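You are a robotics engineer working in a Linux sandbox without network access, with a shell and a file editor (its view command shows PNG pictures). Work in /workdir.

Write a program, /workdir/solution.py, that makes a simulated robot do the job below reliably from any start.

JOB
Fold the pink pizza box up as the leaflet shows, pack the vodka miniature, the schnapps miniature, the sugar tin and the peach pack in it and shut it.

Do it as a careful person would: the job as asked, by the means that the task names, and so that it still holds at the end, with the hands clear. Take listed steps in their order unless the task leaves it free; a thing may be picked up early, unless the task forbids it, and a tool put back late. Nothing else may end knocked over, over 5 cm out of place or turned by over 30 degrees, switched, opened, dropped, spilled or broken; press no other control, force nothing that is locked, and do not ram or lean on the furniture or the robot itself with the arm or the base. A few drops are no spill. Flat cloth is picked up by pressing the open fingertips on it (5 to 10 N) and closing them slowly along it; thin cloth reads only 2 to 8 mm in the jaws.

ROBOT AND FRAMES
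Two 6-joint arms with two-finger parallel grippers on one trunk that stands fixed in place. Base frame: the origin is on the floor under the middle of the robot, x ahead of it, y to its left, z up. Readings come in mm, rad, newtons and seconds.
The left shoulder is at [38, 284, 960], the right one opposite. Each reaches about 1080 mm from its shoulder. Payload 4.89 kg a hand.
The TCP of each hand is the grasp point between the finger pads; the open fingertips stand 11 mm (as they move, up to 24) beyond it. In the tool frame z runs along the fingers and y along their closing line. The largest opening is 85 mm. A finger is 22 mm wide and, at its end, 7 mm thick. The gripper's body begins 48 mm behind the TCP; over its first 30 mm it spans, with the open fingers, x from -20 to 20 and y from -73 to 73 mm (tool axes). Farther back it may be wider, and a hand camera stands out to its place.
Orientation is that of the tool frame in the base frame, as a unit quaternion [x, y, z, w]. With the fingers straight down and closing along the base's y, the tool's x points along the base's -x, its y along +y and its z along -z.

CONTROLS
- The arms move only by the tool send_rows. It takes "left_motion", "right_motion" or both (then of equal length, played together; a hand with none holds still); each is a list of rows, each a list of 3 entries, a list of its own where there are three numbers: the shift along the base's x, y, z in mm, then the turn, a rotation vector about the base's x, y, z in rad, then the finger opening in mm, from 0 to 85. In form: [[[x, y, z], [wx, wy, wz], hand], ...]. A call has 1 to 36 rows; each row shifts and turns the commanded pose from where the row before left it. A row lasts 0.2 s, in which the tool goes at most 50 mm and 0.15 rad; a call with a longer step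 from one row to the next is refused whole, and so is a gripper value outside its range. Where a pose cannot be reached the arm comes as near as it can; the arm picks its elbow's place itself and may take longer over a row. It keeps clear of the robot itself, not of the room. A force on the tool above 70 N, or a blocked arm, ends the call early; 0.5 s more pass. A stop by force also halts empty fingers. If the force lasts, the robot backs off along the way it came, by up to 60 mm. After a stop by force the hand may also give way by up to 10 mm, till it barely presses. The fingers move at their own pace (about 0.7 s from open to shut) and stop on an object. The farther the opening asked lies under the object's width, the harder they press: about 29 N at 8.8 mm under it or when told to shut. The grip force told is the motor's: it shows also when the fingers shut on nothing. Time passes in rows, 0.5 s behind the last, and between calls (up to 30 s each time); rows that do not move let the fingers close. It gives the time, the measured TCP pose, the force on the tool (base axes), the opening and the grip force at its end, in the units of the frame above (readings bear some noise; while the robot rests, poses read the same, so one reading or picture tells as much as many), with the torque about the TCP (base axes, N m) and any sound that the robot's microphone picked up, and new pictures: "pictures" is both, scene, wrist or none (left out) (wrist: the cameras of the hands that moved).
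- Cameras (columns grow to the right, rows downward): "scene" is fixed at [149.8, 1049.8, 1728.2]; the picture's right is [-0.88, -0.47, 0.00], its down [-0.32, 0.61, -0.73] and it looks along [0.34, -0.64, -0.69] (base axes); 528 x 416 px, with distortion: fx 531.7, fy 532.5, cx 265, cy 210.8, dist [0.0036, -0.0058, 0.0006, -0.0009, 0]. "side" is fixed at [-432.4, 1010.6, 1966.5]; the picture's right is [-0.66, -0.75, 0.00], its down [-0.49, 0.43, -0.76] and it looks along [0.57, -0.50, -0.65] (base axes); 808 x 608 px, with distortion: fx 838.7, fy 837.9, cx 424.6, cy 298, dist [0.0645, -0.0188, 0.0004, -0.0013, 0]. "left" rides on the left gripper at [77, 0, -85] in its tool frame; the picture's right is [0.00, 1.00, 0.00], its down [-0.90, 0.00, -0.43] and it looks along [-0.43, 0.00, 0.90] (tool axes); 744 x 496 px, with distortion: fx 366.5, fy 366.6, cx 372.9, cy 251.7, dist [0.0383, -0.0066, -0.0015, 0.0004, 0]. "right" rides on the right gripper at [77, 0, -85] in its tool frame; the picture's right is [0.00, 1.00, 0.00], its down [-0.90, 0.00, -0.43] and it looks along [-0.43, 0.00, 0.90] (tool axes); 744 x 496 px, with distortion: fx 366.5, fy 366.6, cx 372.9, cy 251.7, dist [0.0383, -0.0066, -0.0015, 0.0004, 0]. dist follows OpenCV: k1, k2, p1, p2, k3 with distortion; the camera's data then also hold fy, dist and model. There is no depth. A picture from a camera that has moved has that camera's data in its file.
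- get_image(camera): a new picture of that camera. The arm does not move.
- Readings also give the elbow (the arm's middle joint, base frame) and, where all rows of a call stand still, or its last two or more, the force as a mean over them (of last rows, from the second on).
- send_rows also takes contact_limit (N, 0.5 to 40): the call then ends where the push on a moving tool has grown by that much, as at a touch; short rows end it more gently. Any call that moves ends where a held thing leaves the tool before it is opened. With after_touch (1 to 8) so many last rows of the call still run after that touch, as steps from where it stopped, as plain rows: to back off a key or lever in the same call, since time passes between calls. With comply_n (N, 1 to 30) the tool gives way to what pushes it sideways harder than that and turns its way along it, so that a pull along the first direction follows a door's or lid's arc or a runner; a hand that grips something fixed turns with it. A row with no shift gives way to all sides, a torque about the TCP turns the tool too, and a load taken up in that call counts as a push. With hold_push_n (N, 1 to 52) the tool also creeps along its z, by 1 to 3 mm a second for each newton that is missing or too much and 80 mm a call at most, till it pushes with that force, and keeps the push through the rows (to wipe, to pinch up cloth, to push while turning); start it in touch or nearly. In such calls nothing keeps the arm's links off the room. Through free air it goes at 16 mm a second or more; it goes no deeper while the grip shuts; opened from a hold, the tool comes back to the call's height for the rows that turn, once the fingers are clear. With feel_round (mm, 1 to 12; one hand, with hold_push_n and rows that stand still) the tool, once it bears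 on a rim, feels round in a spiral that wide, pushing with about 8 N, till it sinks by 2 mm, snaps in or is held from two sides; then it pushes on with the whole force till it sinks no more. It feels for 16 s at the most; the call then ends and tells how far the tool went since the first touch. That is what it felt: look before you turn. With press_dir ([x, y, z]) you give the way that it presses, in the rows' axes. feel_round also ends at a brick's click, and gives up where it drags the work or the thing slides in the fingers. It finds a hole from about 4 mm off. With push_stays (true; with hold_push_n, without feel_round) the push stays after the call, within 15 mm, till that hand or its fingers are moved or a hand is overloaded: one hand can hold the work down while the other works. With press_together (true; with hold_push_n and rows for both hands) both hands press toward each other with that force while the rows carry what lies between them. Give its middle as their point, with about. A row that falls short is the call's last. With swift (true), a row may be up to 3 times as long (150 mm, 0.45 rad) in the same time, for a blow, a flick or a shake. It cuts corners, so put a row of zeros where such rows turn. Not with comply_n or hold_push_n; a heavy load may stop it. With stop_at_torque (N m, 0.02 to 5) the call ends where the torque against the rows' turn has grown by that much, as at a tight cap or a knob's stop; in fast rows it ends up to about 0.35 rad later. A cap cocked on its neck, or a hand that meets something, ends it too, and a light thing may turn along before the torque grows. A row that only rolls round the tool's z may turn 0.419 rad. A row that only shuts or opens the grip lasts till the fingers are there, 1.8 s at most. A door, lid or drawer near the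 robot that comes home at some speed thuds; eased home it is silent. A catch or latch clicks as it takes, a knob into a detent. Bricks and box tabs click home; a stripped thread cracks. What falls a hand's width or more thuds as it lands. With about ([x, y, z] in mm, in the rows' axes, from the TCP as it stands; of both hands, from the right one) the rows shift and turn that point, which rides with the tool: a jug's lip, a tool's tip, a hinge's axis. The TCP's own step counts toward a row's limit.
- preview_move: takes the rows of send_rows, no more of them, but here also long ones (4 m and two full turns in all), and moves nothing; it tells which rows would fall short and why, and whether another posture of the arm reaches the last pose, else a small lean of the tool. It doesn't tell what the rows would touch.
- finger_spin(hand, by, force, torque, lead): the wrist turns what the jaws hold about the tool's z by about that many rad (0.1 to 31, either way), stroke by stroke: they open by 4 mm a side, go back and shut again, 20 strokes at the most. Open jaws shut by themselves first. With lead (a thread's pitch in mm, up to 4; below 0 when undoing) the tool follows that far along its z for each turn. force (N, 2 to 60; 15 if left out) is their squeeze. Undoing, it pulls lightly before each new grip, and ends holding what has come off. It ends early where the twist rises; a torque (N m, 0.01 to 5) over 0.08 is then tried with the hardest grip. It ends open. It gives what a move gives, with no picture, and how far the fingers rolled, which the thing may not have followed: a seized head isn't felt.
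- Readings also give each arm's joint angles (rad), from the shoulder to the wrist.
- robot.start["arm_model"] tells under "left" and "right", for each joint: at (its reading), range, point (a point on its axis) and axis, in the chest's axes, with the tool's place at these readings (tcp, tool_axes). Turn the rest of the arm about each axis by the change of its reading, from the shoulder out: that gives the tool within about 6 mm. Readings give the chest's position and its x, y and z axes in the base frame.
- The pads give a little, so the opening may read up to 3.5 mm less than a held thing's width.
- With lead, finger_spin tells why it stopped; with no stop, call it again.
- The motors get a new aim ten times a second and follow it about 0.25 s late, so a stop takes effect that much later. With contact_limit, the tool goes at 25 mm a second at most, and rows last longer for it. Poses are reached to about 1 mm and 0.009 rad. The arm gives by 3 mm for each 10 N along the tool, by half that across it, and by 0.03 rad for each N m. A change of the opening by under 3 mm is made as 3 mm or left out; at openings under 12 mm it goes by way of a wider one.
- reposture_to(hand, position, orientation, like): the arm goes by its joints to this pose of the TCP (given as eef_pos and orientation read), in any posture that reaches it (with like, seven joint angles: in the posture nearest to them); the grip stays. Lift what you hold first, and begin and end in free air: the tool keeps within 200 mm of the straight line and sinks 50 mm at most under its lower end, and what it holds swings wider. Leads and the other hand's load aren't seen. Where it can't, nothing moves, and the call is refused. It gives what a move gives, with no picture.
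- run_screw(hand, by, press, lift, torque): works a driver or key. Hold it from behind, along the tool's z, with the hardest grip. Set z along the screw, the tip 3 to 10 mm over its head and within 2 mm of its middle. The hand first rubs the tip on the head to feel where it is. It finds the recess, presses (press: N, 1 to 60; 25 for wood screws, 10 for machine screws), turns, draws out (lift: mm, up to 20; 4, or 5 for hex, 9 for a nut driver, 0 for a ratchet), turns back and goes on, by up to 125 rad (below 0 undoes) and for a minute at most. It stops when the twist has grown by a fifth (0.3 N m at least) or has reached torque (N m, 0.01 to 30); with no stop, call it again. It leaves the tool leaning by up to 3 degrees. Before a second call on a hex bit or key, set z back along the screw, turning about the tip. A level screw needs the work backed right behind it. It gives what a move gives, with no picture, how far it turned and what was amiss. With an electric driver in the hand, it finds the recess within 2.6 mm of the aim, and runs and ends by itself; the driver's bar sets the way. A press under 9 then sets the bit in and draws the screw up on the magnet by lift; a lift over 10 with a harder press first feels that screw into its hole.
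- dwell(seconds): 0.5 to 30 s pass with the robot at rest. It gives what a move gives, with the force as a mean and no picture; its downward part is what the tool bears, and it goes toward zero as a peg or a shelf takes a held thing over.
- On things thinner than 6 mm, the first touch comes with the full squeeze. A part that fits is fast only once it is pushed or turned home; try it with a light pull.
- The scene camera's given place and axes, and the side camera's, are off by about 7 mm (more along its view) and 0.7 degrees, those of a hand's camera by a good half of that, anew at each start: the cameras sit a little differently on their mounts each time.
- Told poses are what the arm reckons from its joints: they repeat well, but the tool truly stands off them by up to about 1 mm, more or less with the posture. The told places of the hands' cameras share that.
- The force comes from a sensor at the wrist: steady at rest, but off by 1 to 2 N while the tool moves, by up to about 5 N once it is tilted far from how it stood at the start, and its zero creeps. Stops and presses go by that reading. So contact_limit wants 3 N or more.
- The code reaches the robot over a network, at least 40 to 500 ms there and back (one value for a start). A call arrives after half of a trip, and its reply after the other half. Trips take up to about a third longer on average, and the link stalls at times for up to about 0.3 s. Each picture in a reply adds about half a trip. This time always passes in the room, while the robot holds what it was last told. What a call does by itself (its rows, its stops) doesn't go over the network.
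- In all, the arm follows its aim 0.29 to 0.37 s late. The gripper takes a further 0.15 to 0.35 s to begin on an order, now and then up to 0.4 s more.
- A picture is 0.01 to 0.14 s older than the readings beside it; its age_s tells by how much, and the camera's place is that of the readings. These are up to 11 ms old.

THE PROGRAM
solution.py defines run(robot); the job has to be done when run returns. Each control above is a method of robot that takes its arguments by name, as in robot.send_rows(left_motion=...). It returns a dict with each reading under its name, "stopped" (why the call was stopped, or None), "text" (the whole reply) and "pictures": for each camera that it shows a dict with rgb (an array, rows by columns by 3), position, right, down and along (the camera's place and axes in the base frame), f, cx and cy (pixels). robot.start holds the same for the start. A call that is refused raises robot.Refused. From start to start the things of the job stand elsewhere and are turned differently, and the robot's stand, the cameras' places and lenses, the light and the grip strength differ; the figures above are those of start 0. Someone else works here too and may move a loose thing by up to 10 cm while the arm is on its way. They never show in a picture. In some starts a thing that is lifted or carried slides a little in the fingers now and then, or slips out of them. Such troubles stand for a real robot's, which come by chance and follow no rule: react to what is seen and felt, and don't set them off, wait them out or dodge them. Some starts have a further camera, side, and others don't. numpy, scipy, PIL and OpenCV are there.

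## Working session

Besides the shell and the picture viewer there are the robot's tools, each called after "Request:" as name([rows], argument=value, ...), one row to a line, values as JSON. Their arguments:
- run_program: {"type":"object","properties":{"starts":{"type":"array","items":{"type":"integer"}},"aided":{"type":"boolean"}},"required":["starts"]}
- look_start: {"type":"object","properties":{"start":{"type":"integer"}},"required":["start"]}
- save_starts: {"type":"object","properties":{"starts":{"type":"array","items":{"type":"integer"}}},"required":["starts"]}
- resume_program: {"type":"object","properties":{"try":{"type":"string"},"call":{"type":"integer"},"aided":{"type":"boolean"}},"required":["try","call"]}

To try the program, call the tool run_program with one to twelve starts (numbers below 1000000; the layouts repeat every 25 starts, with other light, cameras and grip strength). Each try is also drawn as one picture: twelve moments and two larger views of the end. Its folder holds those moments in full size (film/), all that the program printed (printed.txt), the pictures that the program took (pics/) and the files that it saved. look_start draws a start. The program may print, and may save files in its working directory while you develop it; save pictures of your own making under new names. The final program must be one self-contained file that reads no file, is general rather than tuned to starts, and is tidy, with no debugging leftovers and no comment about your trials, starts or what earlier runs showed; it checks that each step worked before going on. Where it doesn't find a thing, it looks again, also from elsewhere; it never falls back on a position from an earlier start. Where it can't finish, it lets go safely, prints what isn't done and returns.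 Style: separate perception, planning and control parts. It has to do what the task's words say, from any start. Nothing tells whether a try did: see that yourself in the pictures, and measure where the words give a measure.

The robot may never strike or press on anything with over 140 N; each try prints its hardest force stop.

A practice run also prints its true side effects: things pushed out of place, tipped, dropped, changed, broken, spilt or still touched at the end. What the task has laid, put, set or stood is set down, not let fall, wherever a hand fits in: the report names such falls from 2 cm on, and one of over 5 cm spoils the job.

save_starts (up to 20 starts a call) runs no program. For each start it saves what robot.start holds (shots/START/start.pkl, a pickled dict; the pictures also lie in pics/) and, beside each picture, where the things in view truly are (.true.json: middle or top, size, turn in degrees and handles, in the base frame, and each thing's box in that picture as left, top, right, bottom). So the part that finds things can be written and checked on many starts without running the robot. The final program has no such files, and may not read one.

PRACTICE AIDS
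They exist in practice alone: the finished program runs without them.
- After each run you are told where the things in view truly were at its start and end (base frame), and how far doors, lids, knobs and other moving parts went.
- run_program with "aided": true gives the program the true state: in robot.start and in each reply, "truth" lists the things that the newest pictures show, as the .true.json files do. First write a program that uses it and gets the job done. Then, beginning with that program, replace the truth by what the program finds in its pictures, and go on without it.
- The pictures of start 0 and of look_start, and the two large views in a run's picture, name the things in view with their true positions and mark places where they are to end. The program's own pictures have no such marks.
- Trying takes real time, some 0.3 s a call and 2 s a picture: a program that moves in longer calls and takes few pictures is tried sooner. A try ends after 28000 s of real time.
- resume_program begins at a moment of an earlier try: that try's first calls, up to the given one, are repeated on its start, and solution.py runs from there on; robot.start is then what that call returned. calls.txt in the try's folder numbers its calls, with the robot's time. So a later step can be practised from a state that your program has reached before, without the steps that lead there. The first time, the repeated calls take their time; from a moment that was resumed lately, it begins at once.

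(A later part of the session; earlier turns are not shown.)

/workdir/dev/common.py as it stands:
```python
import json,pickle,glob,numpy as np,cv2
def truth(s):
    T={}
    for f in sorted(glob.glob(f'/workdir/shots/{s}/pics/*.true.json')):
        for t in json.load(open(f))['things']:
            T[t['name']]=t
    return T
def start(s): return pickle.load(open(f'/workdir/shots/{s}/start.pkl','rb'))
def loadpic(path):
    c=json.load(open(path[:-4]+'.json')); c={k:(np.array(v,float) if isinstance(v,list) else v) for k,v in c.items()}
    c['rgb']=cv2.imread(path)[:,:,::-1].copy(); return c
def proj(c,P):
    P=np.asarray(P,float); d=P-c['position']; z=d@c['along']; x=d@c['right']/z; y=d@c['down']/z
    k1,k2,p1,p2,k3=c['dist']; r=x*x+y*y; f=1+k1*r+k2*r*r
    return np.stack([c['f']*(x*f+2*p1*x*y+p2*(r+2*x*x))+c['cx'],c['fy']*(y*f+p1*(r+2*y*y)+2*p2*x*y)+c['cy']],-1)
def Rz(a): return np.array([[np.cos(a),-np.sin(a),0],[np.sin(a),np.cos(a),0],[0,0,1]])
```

```bash
cd /workdir && cat dev/sec.sh; dev/sec.sh 036_start12 "lock" 80 260; dev/sec.sh 036_start12 "raise" 60 260
```

```text
#!/bin/bash
# sec.sh RUN "title" [n lines] [width]
awk -v t="$2" '/^   #/{on=index($0,t)>0} on' /workdir/runs/$1/log.txt | grep -v "hold:\|park:\|touch_down\|view_from:1" | sed -E 's/ [0-9]+s / /; s/\[.stopped in row ([0-9]+) \((left|right) hand\): (.{22})[^]]*\]/STOP\1 \3/; s/ -?0?\.[0-9]? ?\]([-+][0-9])/]\1/' | head -${3:-40} | cut -c1-${4:-170}
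   # lock the front wall cpu 1
110 view_from:2<find_box:3 PIC left err[0.1 -0.]+0.0
115 view_from:2<look:2 PIC right err[0.6 0.4]+0.0
118 catch_edge:7<bend_front:3 R[1. -153.3 3.3] p-0 g85.1 F[-0.6 -3.3 4.7] err[0.2 -0.7]+0.2
119 press:2<press:1 R[0.9 -135.1 45.7] p-0 g85.7 F[0.4 -9.6 3.1] err[0.4 -0.1]+0.2 FW=6 WT=25 IW=15
120 catch_edge:9<bend_front:3 R[1.1 -152. 3.4] p0 g85.1 F[-0.6 -2.2 2.7] err[0.4 -0.1]+0.2 FW=-0 WT=8 IW=0
121 press:2<press:1 R[1.2 -140.5 30.5] p-0 g85.7 F[-1.2 -10.7 2.3] err[0.5 0.3]+0.2 FW=3 WT=24 IW=12
122 bend_front:4<lock_front:3 R[0.8 -89.4 73.9] p-0 g85.1 F[0.9 -4.1 0.3] err[0.5 0.3]+0.2 FW=28 WT=54 IW=14
123 bend_front:5<lock_front:3 R[0.7 -93.4 83.9] p0 g20.3 F[0.7 -2.4 -0.1] err[0.5 0.3]+0.2 LS=85 RS=84 LFE=83 RFE=82 FW=51 WT=56 IW=8
124 bend_front:6<lock_front:3 R[1. -36.8 56.3] p0 g20.0 F[0.2 -1.2 3.2] err[0.5 0.3]+0.2 LS=87 RS=87 LFE=89 RFE=91 FW=83 WT=81 IW=13
125 bend_front:7<lock_front:3 R[0.4 -130.1 70.4] p0 g20.0 F[0.3 -0.3 -0.4] err[0.5 0.3]+0.2 LFE=84 RFE=84 FW=44 WT=43 IW=2
127 view_from:2<look:2 PIC right err[0.5 0.3]+0.2
128 roll_in:3<lock_front:5 R[-0.1 -189.4 74.4] p-0 g48.1 F[-0.1 -0.7 -0.3] err[0.6 -0.]+0.1
129 roll_in:4<lock_front:5 R[-0.4 -70.4 35.7] p0 g48.8/4 F[0.9 -3.2 7.9] err[0.6 -0.]+0.1 LS=90 RS=90 LFE=94 RFE=94 FW=91 WT=96 IW=12
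130 roll_in:5<lock_front:5 R[-0.1 -76.4 16.6] p0 g38.0/13 F[-2.4 0.2 16.5] err[0.6 -0.]+0.1 LFE=91 RFE=91 WT=98 IW=58
131 roll_in:7<lock_front:5 R[0.1 -77.4 18.2] p0 g35.6/12 F[-1.8 5.8 12.1] err[0.6 -0.]+0.1 LFE=90 RFE=90 FW=90 IW=59
132 press:2<press:1 R[0.1 -79.5 20.2] p0 g31.1/14 F[-0. 5.2 15.2] err[0.6 -0.]+0.1 FW=89 IW=60
133 press:2<press:1 R[-0.6 -82.5 17. ] p0 g21.2/23 F[-0.7 1.8 -0.5] STOP4 the held thing left th err[0.5 -0.2]+0.0 WT=95 IW=65
134 press:2<press:1 R[-0.6 -82.7 17.1] p0 g21.2/23 F[-0.9 13.2 8.9] err[0.5 -0.2]+0.0 IW=66
135 press:2<press:1 R[-0.5 -85.3 17.1] p0 g19.6/23 F[-0.3 21. 7.9] err[0.5 -1.9]-0.1 WT=88 IW=74
136 press:2<press:1 R[-0.7 -89.9 17.3] p0 g15.1/23 F[0.8 27.4 5.7] err[0.4 -4.1]-0.1 WT=75 IW=95
142 view_from:2<find_box:3 PIC left err[0.4 -1.6]+0.0
144 view_from:2<find_box:3 PIC left err[0.4 -1.6]+0.0
146 view_from:2<find_box:3 PIC left err[0.4 -1.6]+0.0
148 view_from:2<find_box:3 PIC left err[0.4 -1.6]+0.0
150 view_from:2<find_box:3 PIC left err[0.3 -15.5]+0.2
154 roll_in:3<lock_front:5 R[0.4 -90.3 28.6] p-0 g85.1 F[-0.6 -0.8 -0.5] err[0.7 -15.4]+0.0
155 roll_in:4<lock_front:5 R[1.9 -77.1 27.5] p0 g52.0/13 F[-2.7 -21.2 11.4] err[2.4 -11.1]+0.5 LS=90 RS=90 LFE=91 RFE=91 FW=91 WT=69 IW=108
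156 roll_in:5<lock_front:5 R[3.4 -85.7 16. ] p1 g34.4/13 F[-0. -22.5 14.8] err[2.5 -10.5]+0.3
157 roll_in:7<lock_front:5 R[4. -95. 16.1] p0 g12.1/24 F[-2. -36.7 14.4] err[2.6 -8.4]+0.5
158 press:2<press:1 R[1.4 -100.6 16.1] p1 g9.2/22 F[-0.7 5.8 8.4] err[1.3 -12.2]-0.3 LFE=90 RFE=90 WT=71 IW=110
159 grip:3<roll_in:17 R[1.8 -101. 16.7] p1 g30.4 F[-0.8 -0.5 -0.7] err[1.3 -12.2]-0.3 FW=90 WT=76 IW=103
160 roll_in:18<lock_front:5 R[-1. -91. 69.] p-0 g30.4 F[-0.2 -0.8 -1. ] err[1.3 -12.2]-0.3 WT=76 IW=102
161 lock_front:7 R[-0.8 -86.6 80.2] p-0 g0.0 F[-0.7 -1.1 -0.8] err[1.3 -12.2]-0.3
162 lock_front:8 R[0.2 -85.2 56.2] p0 g0.0 F[-0.1 0. -0.4] err[1.4 -13.3]-0.2
163 press:2<press:1 R[0.3 -83. 13. ] p1 g0.0 F[-4.1 4.3 20.6] ['heard: click, click'] err[1.4 -13.3]-0.2 WT=89 IW=90
   # raise the back wall cpu 8
266 view_from:2<find_box:3 PIC right err[-2.5 -7.6]+0.3
268 view_from:2<find_box:3 PIC right err[-2.5 -7.6]+0.3
270 view_from:2<find_box:3 PIC right err[-2.5 -7.6]+0.3
272 view_from:2<find_box:3 PIC right err[-2.5 -7.6]+0.3
277 view_from:2<look:2 PIC left err[-5.1 -1.5]+0.3
278 raise_back_wall:7 L[-0.3 319.6 22. ] p0 g56.3 F[0.3 -1.1 0.4] err[0.7 -1.6]-0.1
279 grip:3<raise_back_wall:8 L[0.2 316.1 18.3] p0 g3.2/18 F[-1.8 -8.1 2.2] err[0.7 -1.4]-0.1 FL=78
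280 raise_back_wall:9 L[1.1 289.6 110.6] p0 g2.9/18 F[2. -2.3 0.1] err[0.7 -1.6]-0.1 LID=2 FL=75
281 grip:3<raise_back_wall:10 L[0.9 288.9 113.6] p0 g50.4 F[-0. -0.6 0.7] err[0.7 -1.6]-0.1 LID=-1 FL=66
282 raise_back_wall:11 L[0.6 278.8 159.3] p-0 g50.4 F[0.2 -0.3 0. ] err[0.7 -1.6]-0.1
283 raise_back_wall:12 L[46. 264.1 71.3] p-0 g85.1 F[-0.2 1.2 0.3] err[0.7 -1.6]-0.1 FL=107
284 raise_back_wall:13 L[44.8 215.4 149.7] p0 g85.1 F[0.5 -1.7 -0.2] err[0.7 -1.6]-0.1 LID=-2
288 view_from:2<look:2 PIC right err[0.6 -2.3]-0.1
291 view_from:2<find_box:3 PIC right err[1.7 0.5]+0.1
293 view_from:2<find_box:3 PIC right err[1.7 0.5]+0.1
298 view_from:2<look:2 PIC left err[1.7 0.]+0.1
299 raise_back_wall:7 L[0.1 320.3 22.6] p0 g56.3 F[0.2 -0.8 0.6] err[0. 0.1]+0.2
300 grip:3<raise_back_wall:8 L[-0.5 315.2 17.6] p0 g3.2/18 F[0.4 -11.6 -0.3] err[-0. 1.4]+0.4 FL=76
301 raise_back_wall:9 L[0.3 287.7 110.5] p0 g3.2/18 F[1.9 -7.6 -2.8] err[0.1 1.7]+0.1 LID=2 FL=70
302 grip:3<raise_back_wall:10 L[0. 286.9 113.9] p0 g50.0 F[0.1 -0.7 0.6] err[0.1 1.7]+0.1 LID=-1 FL=66
303 raise_back_wall:11 L[-0. 278. 158.] p-0 g50.0 F[-0. -0.6 -0.1] err[0.1 1.7]+0.1
304 raise_back_wall:12 L[46.2 268.6 72.8] p-0 g85.7 F[1.4 14.4 3.3] err[0.3 -1.7]-0.2 LID=-2 FL=97
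305 raise_back_wall:13 L[44. 213.9 151.9] p0 g86.0 F[-0.7 4.8 7.8] err[-0.4 -4.6]-0.2 LID=50 FL=70
309 view_from:2<look:2 PIC right err[-0.4 -4.6]-0.1
```

View /workdir/runs/036_start12/film.png

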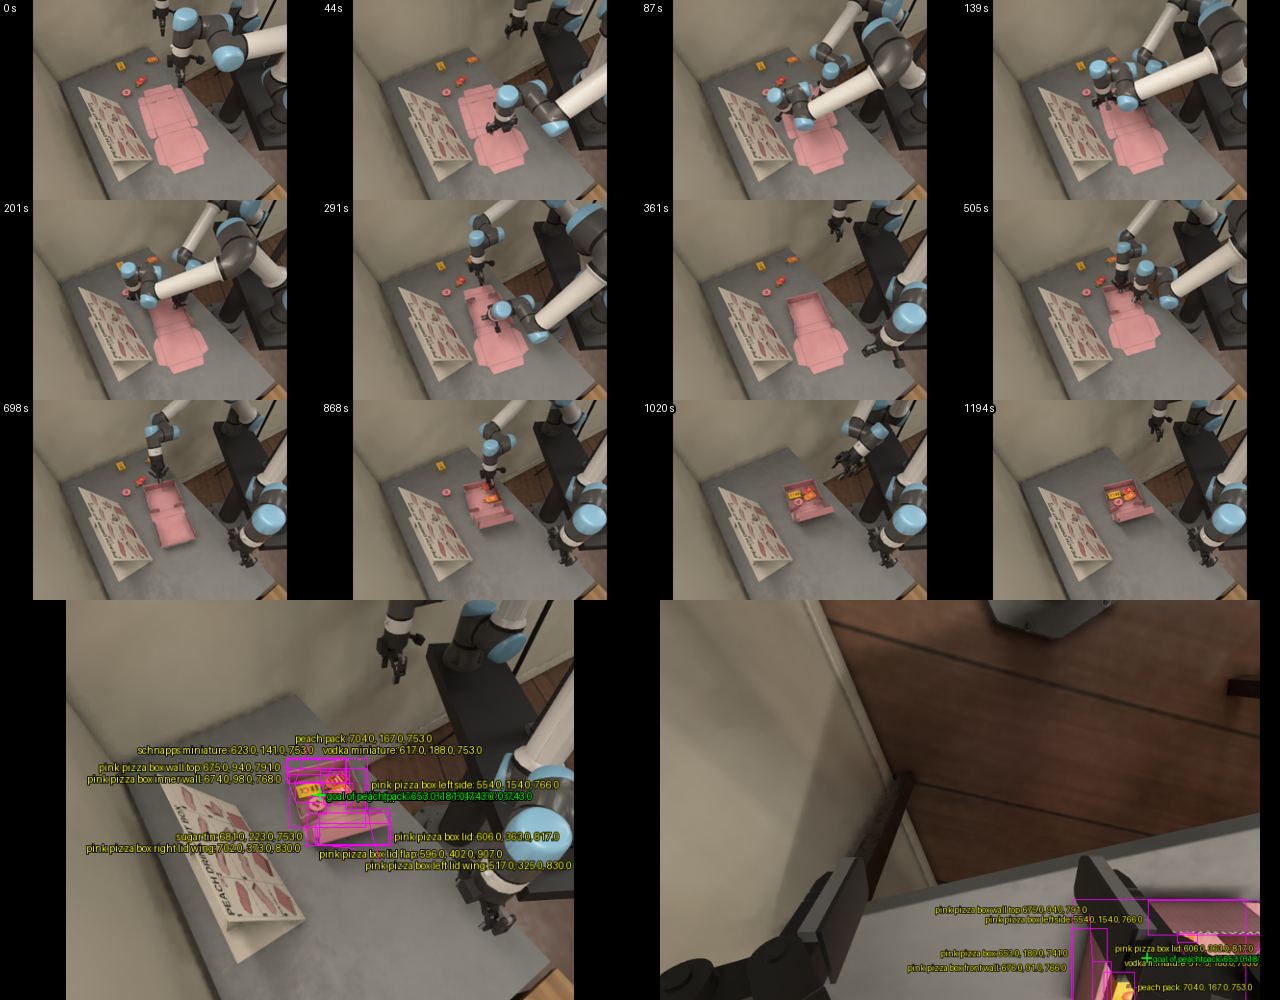

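```bash
cd /workdir && awk '$1>=163 && $1<=265' runs/036_start12/log.txt | grep -v "hold:\|touch_down\|view_from:1" | sed -E 's/ [0-9]+s / /' | cut -c1-200; dev/sec.sh 036_start12 "shut" 24 220
```

```text
163 press:2<press:1 R[0.3 -83. 13. ] p1 g0.0 F[-4.1 4.3 20.6] ['heard: click, click'] err[1.4 -13.3 0.3]-0.2 WT=89 IW=90
164 park:9<clear_hands:3 R[-312.4 -382.4 197.4] p0 g85.1 F[-0.1 -0.7 -1. ] err[1.2 -13.2 0.3]-0.3
165 park:9<clear_hands:3 L[-165.4 373.6 203.8] p-0 g85.1 F[-0.1 -0.7 0. ] err[1.1 -12.2 0.3]-0.3
167 view_from:2<find_box:3 PIC right err[1.1 -12.2 0.3]-0.3
168 make_room:6 R[-0.7 -88.9 27.9] p0 g35.6 F[-0.2 -1.3 0.1] err[1.4 -1.4 0.3]+0.2
169 grip:3<make_room:7 R[-0.7 -88.9 26.5] p0 g9.5/23 F[-0.1 -0.9 0. ] err[1.6 -0.6 0.3]+0.1 IW=91
170 make_room:10 R[0.6 -182.1 27.7] p0 g9.5/23 F[-0.5 -0.5 -1.2] err[2.6 -94. 0.3]-0.1
171 grip:3<make_room:11 R[0.6 -182.1 29.2] p0 g36.7 F[-0.2 -0.7 -1.2] err[2.9 -94.3 0.3]+0.2 WT=88
172 park:9<clear_hands:3 R[-307.2 -278.7 200. ] p-0 g85.1 F[-0.1 -0.6 -0.7] err[2.8 0.7 0.3]+0.3
174 view_from:2<find_box:3 PIC right err[2.9 0.7 0.3]+0.2
179 view_from:2<look:2 PIC left err[1.7 -2.8 0.3]+0.2
180 fold_ear:15 L[145.5 105.2 23.4] p4 g0.0 F[0.2 -0.7 0.5] err[0.4 -1.3 0.3]+0.1
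181 fold_ear:16 L[63.4 64.6 28.6] p4 g0.0 F[-0.6 0.4 0.2] err[0.4 -1.3 0.3]+0.1 RBE=141
182 wait:1<fold_ear:17 L[63.4 64.7 28.6] p4 g0.0 F[-0.8 -0.2 -0.1]R[-1.1 -43.3 7. ] p22 g0.0 F[-2.8 0. 29. ] err[0.6 -1.3 0.3]+0.1
183 fold_ear:18 L[75.5 123. 109.2] p4 g0.0 F[-0.4 -0.6 0.1] err[0.6 -1.3 0.3]+0.1 RBE=83
185 view_from:2<look:2 PIC left err[0.6 -1.3 0.3]+0.1
186 park:9<clear_hands:3 L[-169.9 477.4 200.1] p0 g85.1 F[0. -0.7 0. ] err[-0.2 -1.1 0.3]-0.1
187 park:9<clear_hands:3 R[-312.4 -279.2 197.9] p0 g84.8 F[-0.5 -0.8 -0.3] err[-2.1 -4.4 0.3]-0.7
189 view_from:2<find_box:3 PIC right err[-2.1 -4.2 0.3]-0.6
194 view_from:2<look:2 PIC left err[1.6 -2.4 0.3]+0.1
195 fold_ear:15 L[-143.5 106.8 23.1] p6 g0.0 F[-0. -0.5 0.4] err[1.8 -1.4 0.3]+0.2
196 fold_ear:16 L[-64. 63.8 29.4] p6 g0.0 F[0.8 0.2 0.7] err[1.8 -1.4 0.3]+0.2 LBE=143
197 wait:1<fold_ear:17 L[-64.3 64. 28.9] p6 g0.0 F[0.8 0.4 0.5]R[0.8 -43. 6.8] p22 g0.0 F[-2.6 -0.1 28.8] err[1.8 -1.4 0.3]+0.2
198 fold_ear:18 L[-73.7 121.3 110.1] p6 g0.0 F[0.2 -0.6 -0.2] err[1.8 -1.4 0.3]+0.2 LBE=85
200 view_from:2<look:2 PIC left err[1.8 -1.4 0.3]+0.2
201 park:9<clear_hands:3 L[-173.2 478.1 199.1] p0 g84.8 F[-0.1 -1. 0.5] err[2.2 -1.4 0.3]+0.4
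202 park:9<clear_hands:3 R[-304.1 -281. 197.9] p-0 g84.8 F[0.1 -0.2 -0.6] err[0.4 -4.1 0.3]+0.2
204 view_from:2<find_box:3 PIC right err[0.5 -4.1 0.3]+0.4
209 view_from:2<look:2 PIC left err[0.8 -1.6 0.3]-0.1
212 catch_edge:7<fold_panel:3 L[96.9 224.7 2.5] p-0 g85.1 F[2.9 0.1 5.2] err[-0.7 -1.1 0.3]-0.2
213 press:2<press:1 L[86.2 224.9 26.8] p-0 g85.7 F[11.1 -1.8 0.9] err[-0.7 -0.8 0.3]-0.3 RW=36
214 catch_edge:9<fold_panel:3 L[95.3 224.3 2.9] p-0 g85.1 F[1.6 -0.7 3.4] err[-0.7 -0.8 0.3]-0.3 RW=13
215 press:2<press:1 L[82.3 224.7 23.8] p0 g85.7 F[7.6 -1.3 0.2] err[-0.7 -0.8 0.3]-0.3 RW=46
216 fold_panel:6<fold_wing:3 L[87.9 224.9 32.5] p-0 g25.2 F[2.4 -0.2 -1.9] err[-0.7 -0.8 0.3]-0.3 RW=85
217 fold_panel:7<fold_wing:3 L[57.2 225. 14.4] p-0 g24.8 F[-0.1 -0.7 5.8] err[-0.7 -0.8 0.3]-0.3 RW=158
218 wait:1<fold_panel:9 L[57. 225. 14.] p-0 g24.8 F[-0.2 -0.6 4.9]R[-55.8 226.5 7.7] p29 g0.0 F[-3. -1.3 39.1] err[-0.7 -0.8 0.3]-0.3 RW=158
219 fold_panel:10<fold_wing:3 L[99.9 225.4 111.7] p-0 g24.5 F[0.1 -0.4 0. ] err[-0.7 -0.8 0.3]-0.3 RW=94
221 view_from:2<look:2 PIC left err[-0.7 -0.8 0.3]-0.3
222 park:9<clear_hands:3 L[-176.8 480.4 199.2] p-0 g85.1 F[0.3 -0.6 0.4] err[-3.6 -2.3 0.3]-0.1
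223 park:9<clear_hands:3 R[-308.6 -278.8 193.3] p-0 g85.1 F[-0.4 -0.3 -0.4] err[-6.4 -4.7 0.3]+0.5
225 view_from:2<find_box:3 PIC left err[-6.2 -4.5 0.3]+0.5
230 view_from:2<look:2 PIC right err[-0.5 0.2 0.3]-0.1
233 catch_edge:7<fold_panel:3 R[-95.7 225.2 3.7] p-0 g85.1 F[-2.8 -0.3 3.3] err[1.8 -1.3 0.3]+0.0
234 press:2<press:1 R[-85.6 227. 25.5] p-2 g85.7 F[-11.6 -0.4 -0.6] err[1.8 -1. 0.3]-0.2 LW=33
235 catch_edge:9<fold_panel:3 R[-94.1 225.1 3.6] p-0 g85.1 F[-1.8 -0.1 2. ] err[1.8 -1. 0.3]-0.2 LW=11
236 press:2<press:1 R[-83. 225.9 22.2] p-2 g85.7 F[-8.9 -1.6 -0.4] err[1.8 -0.5 0.3]-0.4 LW=40
237 fold_panel:6<fold_wing:3 R[-87.4 225.3 30.9] p-2 g24.5 F[-3. -1.1 -2.2] err[1.8 -0.5 0.3]-0.4 LW=83
238 fold_panel:7<fold_wing:3 R[-55.2 225.4 15.8] p-8 g23.9 F[-1.8 -0.6 4.8] err[1.8 -0.5 0.3]-0.4 LW=158
239 wait:1<fold_panel:9 L[53.2 224.3 7.2] p26 g0.0 F[1.9 -1. 39.3]R[-55.1 225.3 15.5] p-8 g23.9 F[-1.4 -0.5 4.2] err[1.8 -0.5 0.3]-0.4 LW=158
240 fold_panel:10<fold_wing:3 R[-97.8 225.3 112.6] p-3 g23.9 F[-0.6 -0.5 -0.9] err[1.8 -0.5 0.3]-0.4 LW=94
242 view_from:2<look:2 PIC right err[1.8 -0.5 0.3]-0.4
243 park:9<clear_hands:3 R[-302.1 -275.2 199.1] p0 g85.1 F[-0.4 -0.5 -1. ] err[1. -1. 0.3]+0.0
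244 park:9<clear_hands:3 L[-169.5 483.3 204.2] p0 g84.8 F[0.3 -1. 0.4] err[1.6 -0.6 0.3]+0.3
246 view_from:2<find_box:3 PIC right err[1.6 -0.7 0.3]+0.2
251 view_from:2<look:2 PIC left err[1.3 -2.7 0.3]+0.2
254 catch_edge:7<fold_panel:3 L[0.2 312.3 2.9] p-0 g85.1 F[0.1 3. 5.3] err[0. -0.9 0.3]+0.3
255 press:2<press:1 L[0.5 302.4 26.5] p-0 g85.7 F[1.7 10.7 2.4] err[-0.2 -1.4 0.3]+0.0 FL=35
256 catch_edge:9<fold_panel:3 L[-0.1 311.5 3.1] p-0 g85.1 F[0.3 1.7 3.4] err[-0.2 -1.4 0.3]+0.0 FL=12
257 press:2<press:1 L[-0.3 299.4 22.9] p-0 g85.7 F[-0.5 8.1 1.5] err[-0.2 -1.4 0.3]+0.0 FL=43
258 fold_panel:6<fold_flap:3 L[-0.3 304. 31.2] p0 g24.8 F[0.5 1.1 -1.4] err[-0.2 -1.4 0.3]+0.0 FL=85
259 fold_panel:7<fold_flap:3 L[-0.2 281.7 25.8] p0 g24.8 F[-1.4 1.8 4.3] err[-0.2 -1.4 0.3]+0.0 FL=128
260 fold_panel:10<fold_flap:3 L[-0.9 315.2 110.3] p0 g24.5 F[0.2 -0.5 -0.7] err[-0.2 -1.4 0.3]+0.0 FL=66
262 view_from:2<look:2 PIC left err[-0.2 -1.4 0.3]+0.0
263 park:9<clear_hands:3 L[-173.1 480.3 200.2] p-0 g85.1 F[0.2 -1.2 0.6] err[-0.9 -4.6 0.3]+0.1
264 park:9<clear_hands:3 R[-304.9 -279.8 194.4] p-0 g85.1 F[-0.3 0.4 -1.2] err[-2.5 -7.7 0.3]+0.4
   # shut the lid cpu 20
384 view_from:2<find_box:3 PIC right err[2.8 1.2]+0.2
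386 view_from:2<look:2 PIC right err[-0.5 -2.]+0.0
388 view_from:2<find_box:3 PIC right err[-0.5 -2.]+0.1
392 shut_lid:5 L[45.6 269.3 230.8] p-0 g85.1 F[0.3 -1.1 -0.6] err[-4. -1.1]+0.2
393 shut_lid:6 L[45.1 -11.8 170.7] p0 g85.7 F[0.8 -0.8 3.6] err[-3.3 -1.6]-0.0 LID=95 RW=105 FL=78 vodk[-45. 28. 13.]y9t0 suga[34. 33. 13.]y222t0
394 shut_lid:7 L[44.6 -64.1 85.8] p0 g85.7 F[0.5 -2.2 3.8] err[-3.3 -1.6]-0.0 LID=127 FL=75 vodk[-46. 20. 13.]y14t0 schn[-43. -26. 13.]y11t0
395 shut_lid:8 L[44.4 -47.5 86.8] p0 g52.4 F[1.6 -2.5 1.7] err[-3.5 -1.5]-0.0 FL=72
396 shut_lid:9 L[44.1 -52.1 71.6] p0 g54.7/3 F[1.1 0.8 8.5] err[-3.5 -1.5]-0.0 LID=123 RW=108 FL=67 vodk[-43. 18. 13.]y14t0 schn[-43. -28. 13.]y14t0
397 shut_lid:10 L[43.8 -70.3 70.1] p0 g84.8 F[-1.7 -2.6 14.5] err[-3.5 -1.5]-0.0 LID=127 RW=110 FL=73
398 shut_lid:11 L[44. -73.2 57.8] p1 g84.1 F[-5.4 -3. 34. ] err[-3.2 -1.4]+0.0 LS=88 RS=88 WT=81 IW=98 RW=132 FL=70 vodk[-36. 15. 13.]y15t0 schn[-42. -32. 13.]y15t0
399 shut_lid:12 L[43.5 -70.4 64.5] p0 g84.8 F[-2.8 -4. 3.5] err[-5.7 1.1]+1.8 WT=80 IW=99 RW=116 FL=67 vodk[-39. 17. 13.]y16t0 suga[32. 38. 13.]y224t0 peac[42. -22. 13.]y1t0
403 view_from:2<look:2 PIC right err[-5.5 1.]+1.6
406 view_from:2<find_box:3 PIC right err[0.3 -2.]-0.0
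408 view_from:2<look:2 PIC right err[0.9 -1.8]+0.0
410 view_from:2<find_box:3 PIC right err[0.4 -1.9]+0.2
414 shut_lid:5 L[45. 217.2 266.3] p0 g85.1 F[0.4 -0.9 -0.7] err[-3.6 -1.6]+0.1
415 shut_lid:6 L[45.2 -9.6 171.3] p-0 g85.1 F[0.2 -0.3 0.5] err[-3.7 -1.4]+0.2 LID=79 FL=68
416 shut_lid:7 L[45.6 -63.8 85.9] p-0 g85.1 F[-0. -0.2 0.7] err[-3.7 -1.4]+0.2
417 shut_lid:8 L[45.9 -47.5 86.9] p-0 g50.0 F[-0. -0.6 0.4] err[-3.7 -1.4]+0.2
418 shut_lid:9 L[45.4 -53.1 68.5] p-0 g50.0 F[0.2 -0.4 0.7] err[-3.7 -1.4]+0.2
419 shut_lid:10 L[45.5 -70.7 64.7] p-0 g84.8 F[0.2 -0. 0.7] err[-3.7 -1.4]+0.2
420 shut_lid:11 L[45.9 -71.7 42.7] p-0 g84.8 F[-0.2 -0.3 1. ] err[-3.6 -1.4]+0.1 BW=15
421 shut_lid:12 L[45.7 -69.6 64.7] p-0 g84.8 F[0.2 -0.3 0. ] err[-3.7 -1.4]+0.2
```

```bash
cd /workdir && dev/sec.sh 035_start13 "lock" 80 220 | tail -14; dev/sec.sh 035_start13 "raise" 80 220;  dev/sec.sh 035_start6 "raise" 80 220
```

```text
134 grip:3<lock_front:16 R[0.6 -86.4 22.5] p-0 g36.4 F[-0.8 -0.2 -0.3] err[0.8 1.]-0.1 FW=90 WT=70 IW=109
135 lock_front:17 R[0.1 -88.9 61.4] p0 g36.4 F[0.4 -1. -0.7] err[0.8 1.]-0.1
136 lock_front:19 R[-0.1 -87. 54.3] p0 g0.0 F[-0.5 -0.2 -0.3] err[0.8 1.]-0.1 RS=90
137 press:2<press:1 R[-0. -86.8 53.8] p0 g0.0 F[-4.1 0.9 15.4] err[0.8 1.]-0.1
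138 lock_front:21 R[0.6 -87.6 61.2] p0 g36.0 F[-0.6 -0.7 -0.3] err[0.8 1.]-0.1
139 lock_front:24 R[0.2 -85.2 21. ] p0 g36.0 F[-0.7 -0.3 0.3] err[0.8 1.]-0.1
140 lock_front:15 R[-0.5 -87.6 19.6] p-0 g9.2/44 F[-0.2 -5.5 0. ] err[0.8 1.]-0.1 WT=71
141 lock_front:15 R[-0.3 -87.7 19.6] p-0 g9.2/44 F[-1.2 -1.9 -1.3] err[0.8 1.]-0.1
142 lock_front:15 R[-0.3 -87.7 19.6] p-0 g9.2/43 F[-2.4 0.2 2.7] err[0.8 1.]-0.1
143 grip:3<lock_front:16 R[-0.2 -87.9 20.6] p-0 g36.0 F[-0.1 -0.4 0. ] err[0.9 0.9]-0.1 WT=75 IW=104
144 lock_front:17 R[-0.2 -88. 61.5] p-0 g36.0 F[0. -0.3 -0.6] err[0.9 0.9]-0.1 WT=75 IW=104
145 lock_front:19 R[-0.6 -86.1 54.3] p-0 g0.0 F[0.2 -0.8 -0.5] err[0.9 0.9]-0.1
146 press:2<press:1 R[-0.2 -85.6 52.1] p0 g0.0 F[-6.4 1.6 24.3] ['heard: click, click'] err[0.9 0.9]-0.1 WT=90 IW=89
147 lock_front:21 R[0.6 -87.5 59.3] p0 g36.0 F[-0. -0.9 0.3] err[0.9 0.9]-0.1
   # raise the back wall cpu 7
243 view_from:2<find_box:3 PIC right err[-0.8 -2.9]+0.1
248 view_from:2<look:2 PIC left err[-0. 1.5]+0.1
249 raise_back_wall:7 L[-0.1 319.8 22.6] p-0 g56.4 F[-0.6 0.2 0.1] err[-0.2 -1.2]+0.1
250 grip:3<raise_back_wall:8 L[0.2 316.7 18.5] p0 g2.8/39 F[-1. -7.3 0.3] err[-0.1 -0.8]-0.2 FL=78
251 raise_back_wall:9 L[0.3 289.5 109.7] p0 g3.2/38 F[3.1 -2.3 0.3] err[0.5 -1.4]-0.3 LS=90 LID=7 FL=75
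252 grip:3<raise_back_wall:10 L[-0. 288.9 112.6] p0 g50.4 F[1. -1.6 0.6] err[0.5 -1.4]-0.3 LID=4 FL=66
253 raise_back_wall:11 L[-0.5 278.1 158.2] p0 g50.4 F[0.6 -1.5 0.1] err[0.5 -1.4]-0.3
254 raise_back_wall:12 L[45.6 267.2 71.8] p-0 g85.6 F[-0.9 14.8 2.4] err[0.1 -4.]-0.2
255 raise_back_wall:13 L[43.8 211.9 148.9] p-0 g85.2 F[-2.7 2.1 -1.3] err[0.3 -6.]-0.1 LID=26
259 view_from:2<look:2 PIC right err[0.4 -6.6]-0.3
   # raise the back wall cpu 8
251 view_from:2<find_box:3 PIC right err[-1.5 -6.]-0.2
256 view_from:2<look:2 PIC left err[2.7 -0.2]+0.4
257 raise_back_wall:7 L[0.1 319.5 22.2] p-4 g56.1 F[1.3 -0.1 0.5] err[0.3 -2.9]-0.0
258 grip:3<raise_back_wall:8 L[0.6 315.4 18.4] p-4 g2.7/37 F[1.7 -9.8 0.4] err[0.2 -0.4]-0.1 FL=83
259 raise_back_wall:9 L[0.5 290.3 109.6] p-0 g2.7/37 F[0.5 1. 2. ] err[-0.2 -0.7]-0.0 LS=90 RS=89 LID=8 FL=74
260 grip:3<raise_back_wall:10 L[0.6 289.7 112.8] p-0 g50.3 F[0.7 -0.6 0.3] err[-0.2 -0.7]-0.0 LID=4 FL=65
261 raise_back_wall:11 L[0.1 278.7 158.4] p-0 g50.3 F[0.5 -0.6 0.7] err[-0.2 -0.7]-0.0
262 raise_back_wall:12 L[45.6 263.4 71.5] p-3 g85.3 F[1. 1. -0.2] err[-0.2 -0.7]-0.0
263 raise_back_wall:13 L[44.3 215. 149.5] p-0 g85.3 F[0.4 1.7 -0.6] err[-0.2 -0.7]-0.0 LID=8
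267 view_from:2<look:2 PIC right err[-0.6 -1.5]+0.0
```

```bash
cd /workdir && for r in 035_start6 035_start13 035_start12 035_start18; do echo == $r; dev/sec.sh $r "lock" 80 200 | sed -n '12,20p'; grep -h "fold_ear:1[68]" runs/$r/log.txt | sed -E 's/ [0-9]+s / /' | cut -c1-170; done
```

```text
== 035_start6
127 view_from:2<look:2 PIC right err[0.9 -0.8]-0.2
128 lock_front:7 R[-0. -188.1 73.9] p0 g47.6 F[-0.4 -0.1 0.4] err[1.1 0.2]-0.2
129 lock_front:8 R[0.8 -72.7 53.5] p0 g49.0 F[-0.9 -0.8 3.7] err[1. 0.1]-0.2 LFE=94 RFE=95 FW=91 WT=76 IW=8
130 lock_front:9 R[0.9 -77.7 24.7] p-0 g29.9/3 F[-2. -1.5 2.6] STOP19 the held thing left th err[1. 0.1]-0.2 LS=91 RS=91 LFE=92 RFE=92 WT=98 IW=42
131 lock_front:9 R[1.1 -83.7 23.2] p0 g19.7/19 F[-1.1 3.3 11.1] err[1. 0.1]-0.2 LFE=90 RFE=90 FW=89 WT=97 IW=63
132 lock_front:15 R[1.1 -84.2 23.4] p0 g18.4/42 F[-1.8 0.8 7. ] err[1. 0.1]-0.2 WT=91 IW=70
133 lock_front:15 R[0.9 -85.6 23.9] p0 g16.3/34 F[1. 3.8 2. ] err[1. 0.1]-0.2 WT=83 IW=83
134 lock_front:15 R[0.9 -86.3 24. ] p0 g15.0/29 F[-2. 5.6 10.8] err[0.8 -0.]-0.3 WT=78 IW=91
135 grip:3<lock_front:16 R[1.2 -86.4 25.4] p0 g36.0 F[-0.5 0.2 0.3] err[0.8 -0.]-0.3 FW=90 WT=70 IW=109
81 fold_ear:16 L[61.2 -65.5 29.4] p4 g0.0 F[-0. -0.9 1.2] err[0.4 -1.6 0.4]-0.1 RS=85 RFE=139
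83 fold_ear:18 L[74.8 -123.8 109. ] p4 g0.0 F[0.5 -0.3 -0.4] err[0.5 -1.5 0.4]-0.2 RS=83 RFE=82
99 fold_ear:16 R[-62.3 -64.9 29.3] p5 g0.0 F[0.4 -0.6 0.3] err[1.7 -1.7 0.4]-0.1 LS=86 LFE=141
101 fold_ear:18 R[-75.9 -125. 109.5] p5 g0.0 F[-0.1 0.2 -0.3] err[1.8 -1.6 0.4]-0.2 LS=83 LFE=83
166 fold_ear:16 L[62.8 64.5 28.5] p4 g0.0 F[0. 0.3 -0.6] err[-0.8 -2.5 0.4]-0.1 RBE=141
168 fold_ear:18 L[75.1 122.1 109. ] p4 g0.0 F[0.5 -1.1 0.1] err[-0.8 -2.5 0.4]-0.1 RBE=83
181 fold_ear:16 L[-64.5 63.9 29.2] p6 g0.0 F[1.3 -0.8 0.1] err[1.6 -3. 0.4]+0.2 LBE=142
183 fold_ear:18 L[-73.5 121.3 109.7] p6 g0.0 F[0.2 -0.4 0.2] err[1.6 -3. 0.4]+0.2 LBE=84
== 035_start13
127 view_from:2<look:2 PIC right err[0.5 -0.3]-0.3
128 lock_front:7 R[0.1 -188.9 75.3] p5 g48.0 F[0.2 -0.2 0.1] err[0.5 1.3]-0.1
129 lock_front:8 R[0.3 -72.8 53.6] p0 g49.6 F[0.1 -0.9 4.2] err[0.5 1.3]-0.1 LFE=95 RFE=96 FW=91 WT=74 IW=8
130 lock_front:9 R[0.6 -82.2 21. ] p-0 g20.4/17 F[-1.6 5.7 6.4] err[0.5 1.3]-0.1 LS=90 RS=90 LFE=90 RFE=90 FW=89 WT=97 IW=62
131 lock_front:15 R[0.8 -82.9 21.1] p-0 g18.8/37 F[0.9 3.6 5.8] err[0.8 1.]-0.1 WT=90 IW=73
132 lock_front:15 R[0.7 -84.4 21.3] p-0 g16.4/28 F[1.1 6.3 2.4] err[0.8 1.]-0.1 WT=81 IW=86
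133 lock_front:15 R[0.7 -85.6 21.4] p-0 g14.0/43 F[0.7 5.3 9.4] err[0.8 1.]-0.1 WT=74 IW=97
134 grip:3<lock_front:16 R[0.6 -86.4 22.5] p-0 g36.4 F[-0.8 -0.2 -0.3] err[0.8 1.]-0.1 FW=90 WT=70 IW=109
135 lock_front:17 R[0.1 -88.9 61.4] p0 g36.4 F[0.4 -1. -0.7] err[0.8 1.]-0.1
81 fold_ear:16 L[62.1 -66.1 28.9] p4 g0.0 F[-1.2 -0.4 0. ] err[0. -0.7 0.1]-0.1 RS=83 RFE=137
83 fold_ear:18 L[75.5 -124.5 109.3] p4 g0.0 F[-1.1 0.2 -0.2] err[0. -0.7 0.1]-0.1 RS=80 RFE=81
99 fold_ear:16 R[-62.5 -65.4 28.7] p5 g0.0 F[0.1 -0.4 -0.1] err[1.3 -0.5 0.1]-0.1 LS=84 LFE=140
101 fold_ear:18 R[-76. -125.6 109.5] p5 g0.0 F[0.5 -0.2 -0.9] err[1.3 -0.5 0.1]-0.1 LS=83 LFE=82
158 fold_ear:16 L[63.2 65.4 29.5] p4 g0.0 F[-1.7 1. 0.4] err[0.6 -1.8 0.1]+0.1 RBE=139
160 fold_ear:18 L[75.2 123.3 109.7] p4 g0.0 F[-1.2 0.4 -0.4] err[0.6 -1.8 0.1]+0.1 RBE=82
173 fold_ear:16 L[-64.4 63.6 29.1] p6 g0.0 F[-0.2 0.5 -0.4] err[1.2 -2. 0.1]+0.1 LBE=143
175 fold_ear:18 L[-74.2 121.3 109.2] p6 g0.0 F[-0.1 -0.4 -0.6] err[1.2 -2. 0.1]+0.1 LBE=84
== 035_start12
127 view_from:2<look:2 PIC right err[0.3 1.1]+0.0
128 lock_front:7 R[0.8 -189.2 73.8] p-0 g48.1 F[-0.3 -0.8 -0.3] err[0.7 -0.1]+0.1
129 lock_front:8 R[0. -70.5 53.8] p0 g50.0 F[-1.1 -1.5 2.5] err[0.7 -0.1]+0.1 LFE=97 RFE=97 FW=91 WT=75 IW=8
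130 lock_front:9 R[0.5 -82.7 20.8] p0 g20.9/10 F[0. 2.3 3.7] err[0.7 -0.1]+0.1 LS=90 RS=90 LFE=90 RFE=90 FW=90 WT=97 IW=60
131 lock_front:15 R[0.3 -83.2 21.1] p0 g20.3/21 F[2.4 1.5 3.1] err[0.7 -0.1]+0.1 FW=89 WT=96 IW=63
132 lock_front:15 R[0.2 -83.5 21.1] p0 g20.0/20 F[4. 7.8 -2. ] err[0.5 -0.]-0.0 WT=95 IW=64
133 lock_front:15 R[0.3 -83.7 20.9] p0 g20.0/20 F[1.4 6.3 7.2] err[0.5 -0.4]-0.0 IW=65
134 grip:3<lock_front:16 R[0.6 -83.9 22.6] p0 g36.0 F[0.4 0.6 1.9] err[0.5 -0.4]-0.0 WT=92 IW=54
135 lock_front:17 R[0.1 -88. 62.3] p0 g36.0 F[0.2 -1.1 -0.4] err[0.5 -0.4]-0.0 LS=87 RS=87 LFE=86 RFE=86 FW=62 WT=65 IW=41
81 fold_ear:16 L[61.6 -66.4 29.5] p4 g0.0 F[-0.5 -1. 0.1] err[0.6 -0.7 0.3]-0.1 RS=84 RFE=137
83 fold_ear:18 L[75.4 -125. 109.7] p4 g0.0 F[0. -0.2 -0.5] err[0.6 -0.7 0.3]-0.1 RS=81 RFE=80
99 fold_ear:16 R[-62.6 -65.5 29.3] p5 g0.0 F[0.3 -1.4 -0.6] err[1.1 -0.7 0.3]+0.0 LS=84 LFE=139
101 fold_ear:18 R[-75.9 -125.9 110.1] p5 g0.0 F[0.5 -0.9 -1. ] err[1.3 -0.8 0.3]-0.1 LS=82 LFE=82
== 035_start18
127 view_from:2<look:2 PIC right err[1.3 0.7]+0.1
128 lock_front:7 R[0.8 -188.8 73.7] p0 g47.6 F[0.9 -0.4 0. ] err[1.2 -0.2]+0.0
129 lock_front:8 R[-0.3 -71.9 54.8] p4 g50.1 F[1.4 -0.9 3.3] err[1.2 -0.2]+0.0 LFE=96 RFE=96 FW=91 WT=70 IW=9
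130 lock_front:9 R[0.1 -83.7 21.6] p2 g20.4/12 F[1.3 0. 5.1] err[1.2 -0.2]+0.0 LS=90 RS=90 LFE=90 RFE=90 FW=89 WT=97 IW=62
131 lock_front:15 R[0.1 -84.2 21.5] p2 g19.6/25 F[1.5 -0.6 6.7] err[1.2 -0.2]+0.0 WT=95 IW=65
132 lock_front:15 R[0.1 -84.4 21.6] p2 g19.2/24 F[4.8 6.2 0.6] err[1.2 -0.2]+0.0 WT=93 IW=68
133 lock_front:15 R[0. -84.5 21.6] p2 g19.2/24 F[1.1 5.7 8.4] err[1.1 -0.4]+0.0 IW=69
134 grip:3<lock_front:16 R[-0.2 -83.3 23.7] p2 g36.0 F[0.5 0.6 2.5] err[1.1 -0.4]+0.0 FW=88 WT=88 IW=56
135 lock_front:17 R[-0.6 -88.4 62. ] p3 g35.6 F[0.4 -0.6 0.8] err[1.1 -0.4]+0.0 LS=88 RS=87 LFE=86 RFE=86 FW=60 WT=63 IW=43
81 fold_ear:16 L[61.4 -66. 29.2] p4 g0.0 F[0.1 -0.4 0.2] err[1.5 0.9 0.2]-0.3 RS=84 RFE=136
83 fold_ear:18 L[75.6 -123.7 110.7] p4 g0.0 F[0.2 0.5 -0.3] err[1.5 0.9 0.2]-0.3 RS=81 RFE=80
99 fold_ear:16 R[-62.9 -64.7 28.8] p4 g0.0 F[1.4 -0.7 0.1] err[2.3 -1.3 0.2]-0.2 LS=84 LFE=141
101 fold_ear:18 R[-76.3 -125.8 109.4] p4 g0.0 F[0.9 0. -0.7] err[2.2 -1.5 0.2]-0.3 LS=82 LFE=83
```

```bash
cd /workdir && ls runs/036_start12/ runs/036_start12/pics | head -80; ls runs/036_start12/film; ls dev
```

```text
runs/036_start12/:
calls.txt
film
film.png
log.pkl
log.txt
pics
printed.txt
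solution.py

runs/036_start12/pics:
140_left.json
140_left.png
146_right.json
146_right.png
160_right.json
160_right.png
177_left.json
177_left.png
179_left.json
179_left.png
181_left.json
181_left.png
183_left.json
183_left.png
185_left.json
185_left.png
204_right.json
204_right.png
212_right.json
212_right.png
218_left.json
218_left.png
224_left.json
224_left.png
229_right.json
229_right.png
234_left.json
234_left.png
241_left.json
241_left.png
245_right.json
245_right.png
251_left.json
251_left.png
264_left.json
264_left.png
268_left.json
268_left.png
274_right.json
274_right.png
287_right.json
287_right.png
291_right.json
291_right.png
296_left.json
296_left.png
308_left.json
308_left.png
313_right.json
313_right.png
315_right.json
315_right.png
317_right.json
317_right.png
319_right.json
319_right.png
324_left.json
324_left.png
336_right.json
336_right.png
339_right.json
339_right.png
341_right.json
341_right.png
346_left.json
346_left.png
358_right.json
358_right.png
361_right.json
00_0s.png
01_44s.png
02_87s.png
03_139s.png
04_201s.png
05_291s.png
06_361s.png
07_505s.png
08_698s.png
09_868s.png
10_1020s.png
11_1194s.png
build.py
common.py
dry.py
dv.py
from.sh
lib0.py
m.png
m2.png
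m_from.py
m_survey.py
mont.py
ortho.py
reach.py
sec.sh
src_034
t1.py
t_ang.py
t_col.py
t_items.py
t_items2.py
t_lay.py
t_refind.py
t_var.py
walls.pkl
wrap.py
```

```bash
cd /workdir && cat dev/dv.py; cat dev/t_refind.py; grep -n -A14 "^def lock_front" runs/035_start12/solution.py; grep -n -B1 -A8 "^ROLL\|^def roll" runs/035_start12/solution.py | head -40
```

```text
import sys,glob,pickle,json
sys.path.insert(0,'/workdir/dev')
from common import *
for f in sorted(glob.glob('/workdir/src/*.py')): exec(compile(open(f).read(),f,'exec'))
np.set_printoptions(precision=1,suppress=True,linewidth=200)
def rundir(r): return sorted(glob.glob('/workdir/runs/'+r+'*'))[-1]
def logged(r):
    d=rundir(r); L=pickle.load(open(d+'/log.pkl','rb'))['views']
    fs=sorted((f for f in glob.glob(d+'/pics/*.png') if '/000_' not in f),key=lambda f:int(f.split('/')[-1].split('_')[0]))[-len(L):]
    for v,f in zip(L,fs): v['file']=f; assert v['camera'] in f.split('/')[-1]
    return L
def mkview(v,mount=None):
    return View(v['camera'],loadpic(v['file']),np.array(v['mounts'].get(v['camera'],np.zeros(6))) if mount is None else mount)
def draw(view,box,span=3):
    im=np.clip(view.rgb[:,:,::-1],0,255).astype('u1').copy()
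    for p in expected_outline(box,view).pixels: cv2.circle(im,tuple(int(round(x)) for x in p),1,(0,255,255),-1)
    for p in seen_outline(box,view,span).pixels: cv2.circle(im,tuple(int(round(x)) for x in p),1,(255,0,0),-1)
    return im
def sheet(ims,cols,W,labels=None):
    Hh=W*2//3; out=[]
    for i,im in enumerate(ims):
        k=min(W/im.shape[1],Hh/im.shape[0]); im=cv2.resize(im,None,fx=k,fy=k,interpolation=cv2.INTER_AREA)[:Hh,:W]
        c=np.zeros((Hh,W,3),'u1'); c[:im.shape[0],:im.shape[1]]=im
        if labels: cv2.putText(c,str(labels[i]),(4,14),0,0.45,(0,255,0))
        out.append(c)
    while len(out)%cols: out.append(np.zeros((Hh,W,3),'u1'))
    cv2.imwrite('/workdir/dev/m.png',np.vstack([np.hstack(out[i:i+cols]) for i in range(0,len(out),cols)]))
from dv import *
import time
rng=np.random.default_rng(0)
def support(box,v): return 2*len(seen_outline(box,v,2).panels)-len(expected_outline(box,v).panels)
for r in sys.argv[1:]:
  for v in logged(r)[14:]:
    if not v['tag'][1].startswith('hold'): continue
    w=mkview(v); b=Box(np.array(v['origin']),v['yaw'],v['angles']); f=fit_box(b,[w]); t=v['true']
    s=f"{v['n']} {v['tag'][2]} ag{agreement(f,[w]):.2f} s{support(f,w)} e{np.linalg.norm((f.origin-t[0])[:2]):.1f} |"
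    t0=time.time()
    for d in (0,40,70,100):
        p=replace(b,origin=b.origin+d*heading(rng.uniform(0,360)),yaw=b.yaw+rng.uniform(-.2,.2)*d)
        g=fit_box(p,[w]); h=search_box(p,[w],130,range(-30,31,3)); h=fit_box(search_box(h,[w],40,range(-6,7,2)),[w])
        s+=f" {agreement(g,[w]):.2f}/{support(g,w)}>{agreement(h,[w]):.2f}/{support(h,w)} e{np.linalg.norm((h.origin-t[0])[:2]):.0f};"
    print(s,f'{(time.time()-t0)/4:.1f}s')
1046:def lock_front(bench):
1047-    """Roll the inner wall in over the ears, pinch it to the front wall and press its tabs home."""
1048-    bench.hold('left', Aim(vec(0, 45, CARD), 90, pitch=25), 40)
1049-    if bench.box.angles.get('front wall', 0) < 30:
1050-        bend_front(bench)
1051-    clicks = bench.arms.clicks
1052-    over, down = tucking_path()
1053-    bench.travel('right', [over[0].at_height(130), over[0]])
1054-    bench.move('right', over, step=6)
1055-    bench.move('right', down, step=2, rest=2)
1056-    bench.box = bench.box.folded({'front wall': 89.5, 'wall top': 81, 'inner wall': 98.5,
1057-                                  'left front ear': 90, 'right front ear': 90})
1058-    astride, on_top = Aim(vec(0, -88, 62), 180, 36), Aim(vec(0, -86, 54), 180)
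1059-    for force in (15, 25, 35, 45):
1060-        for y, z in ((-85, 19), (-87.5, 22), (-88, 17)):
```

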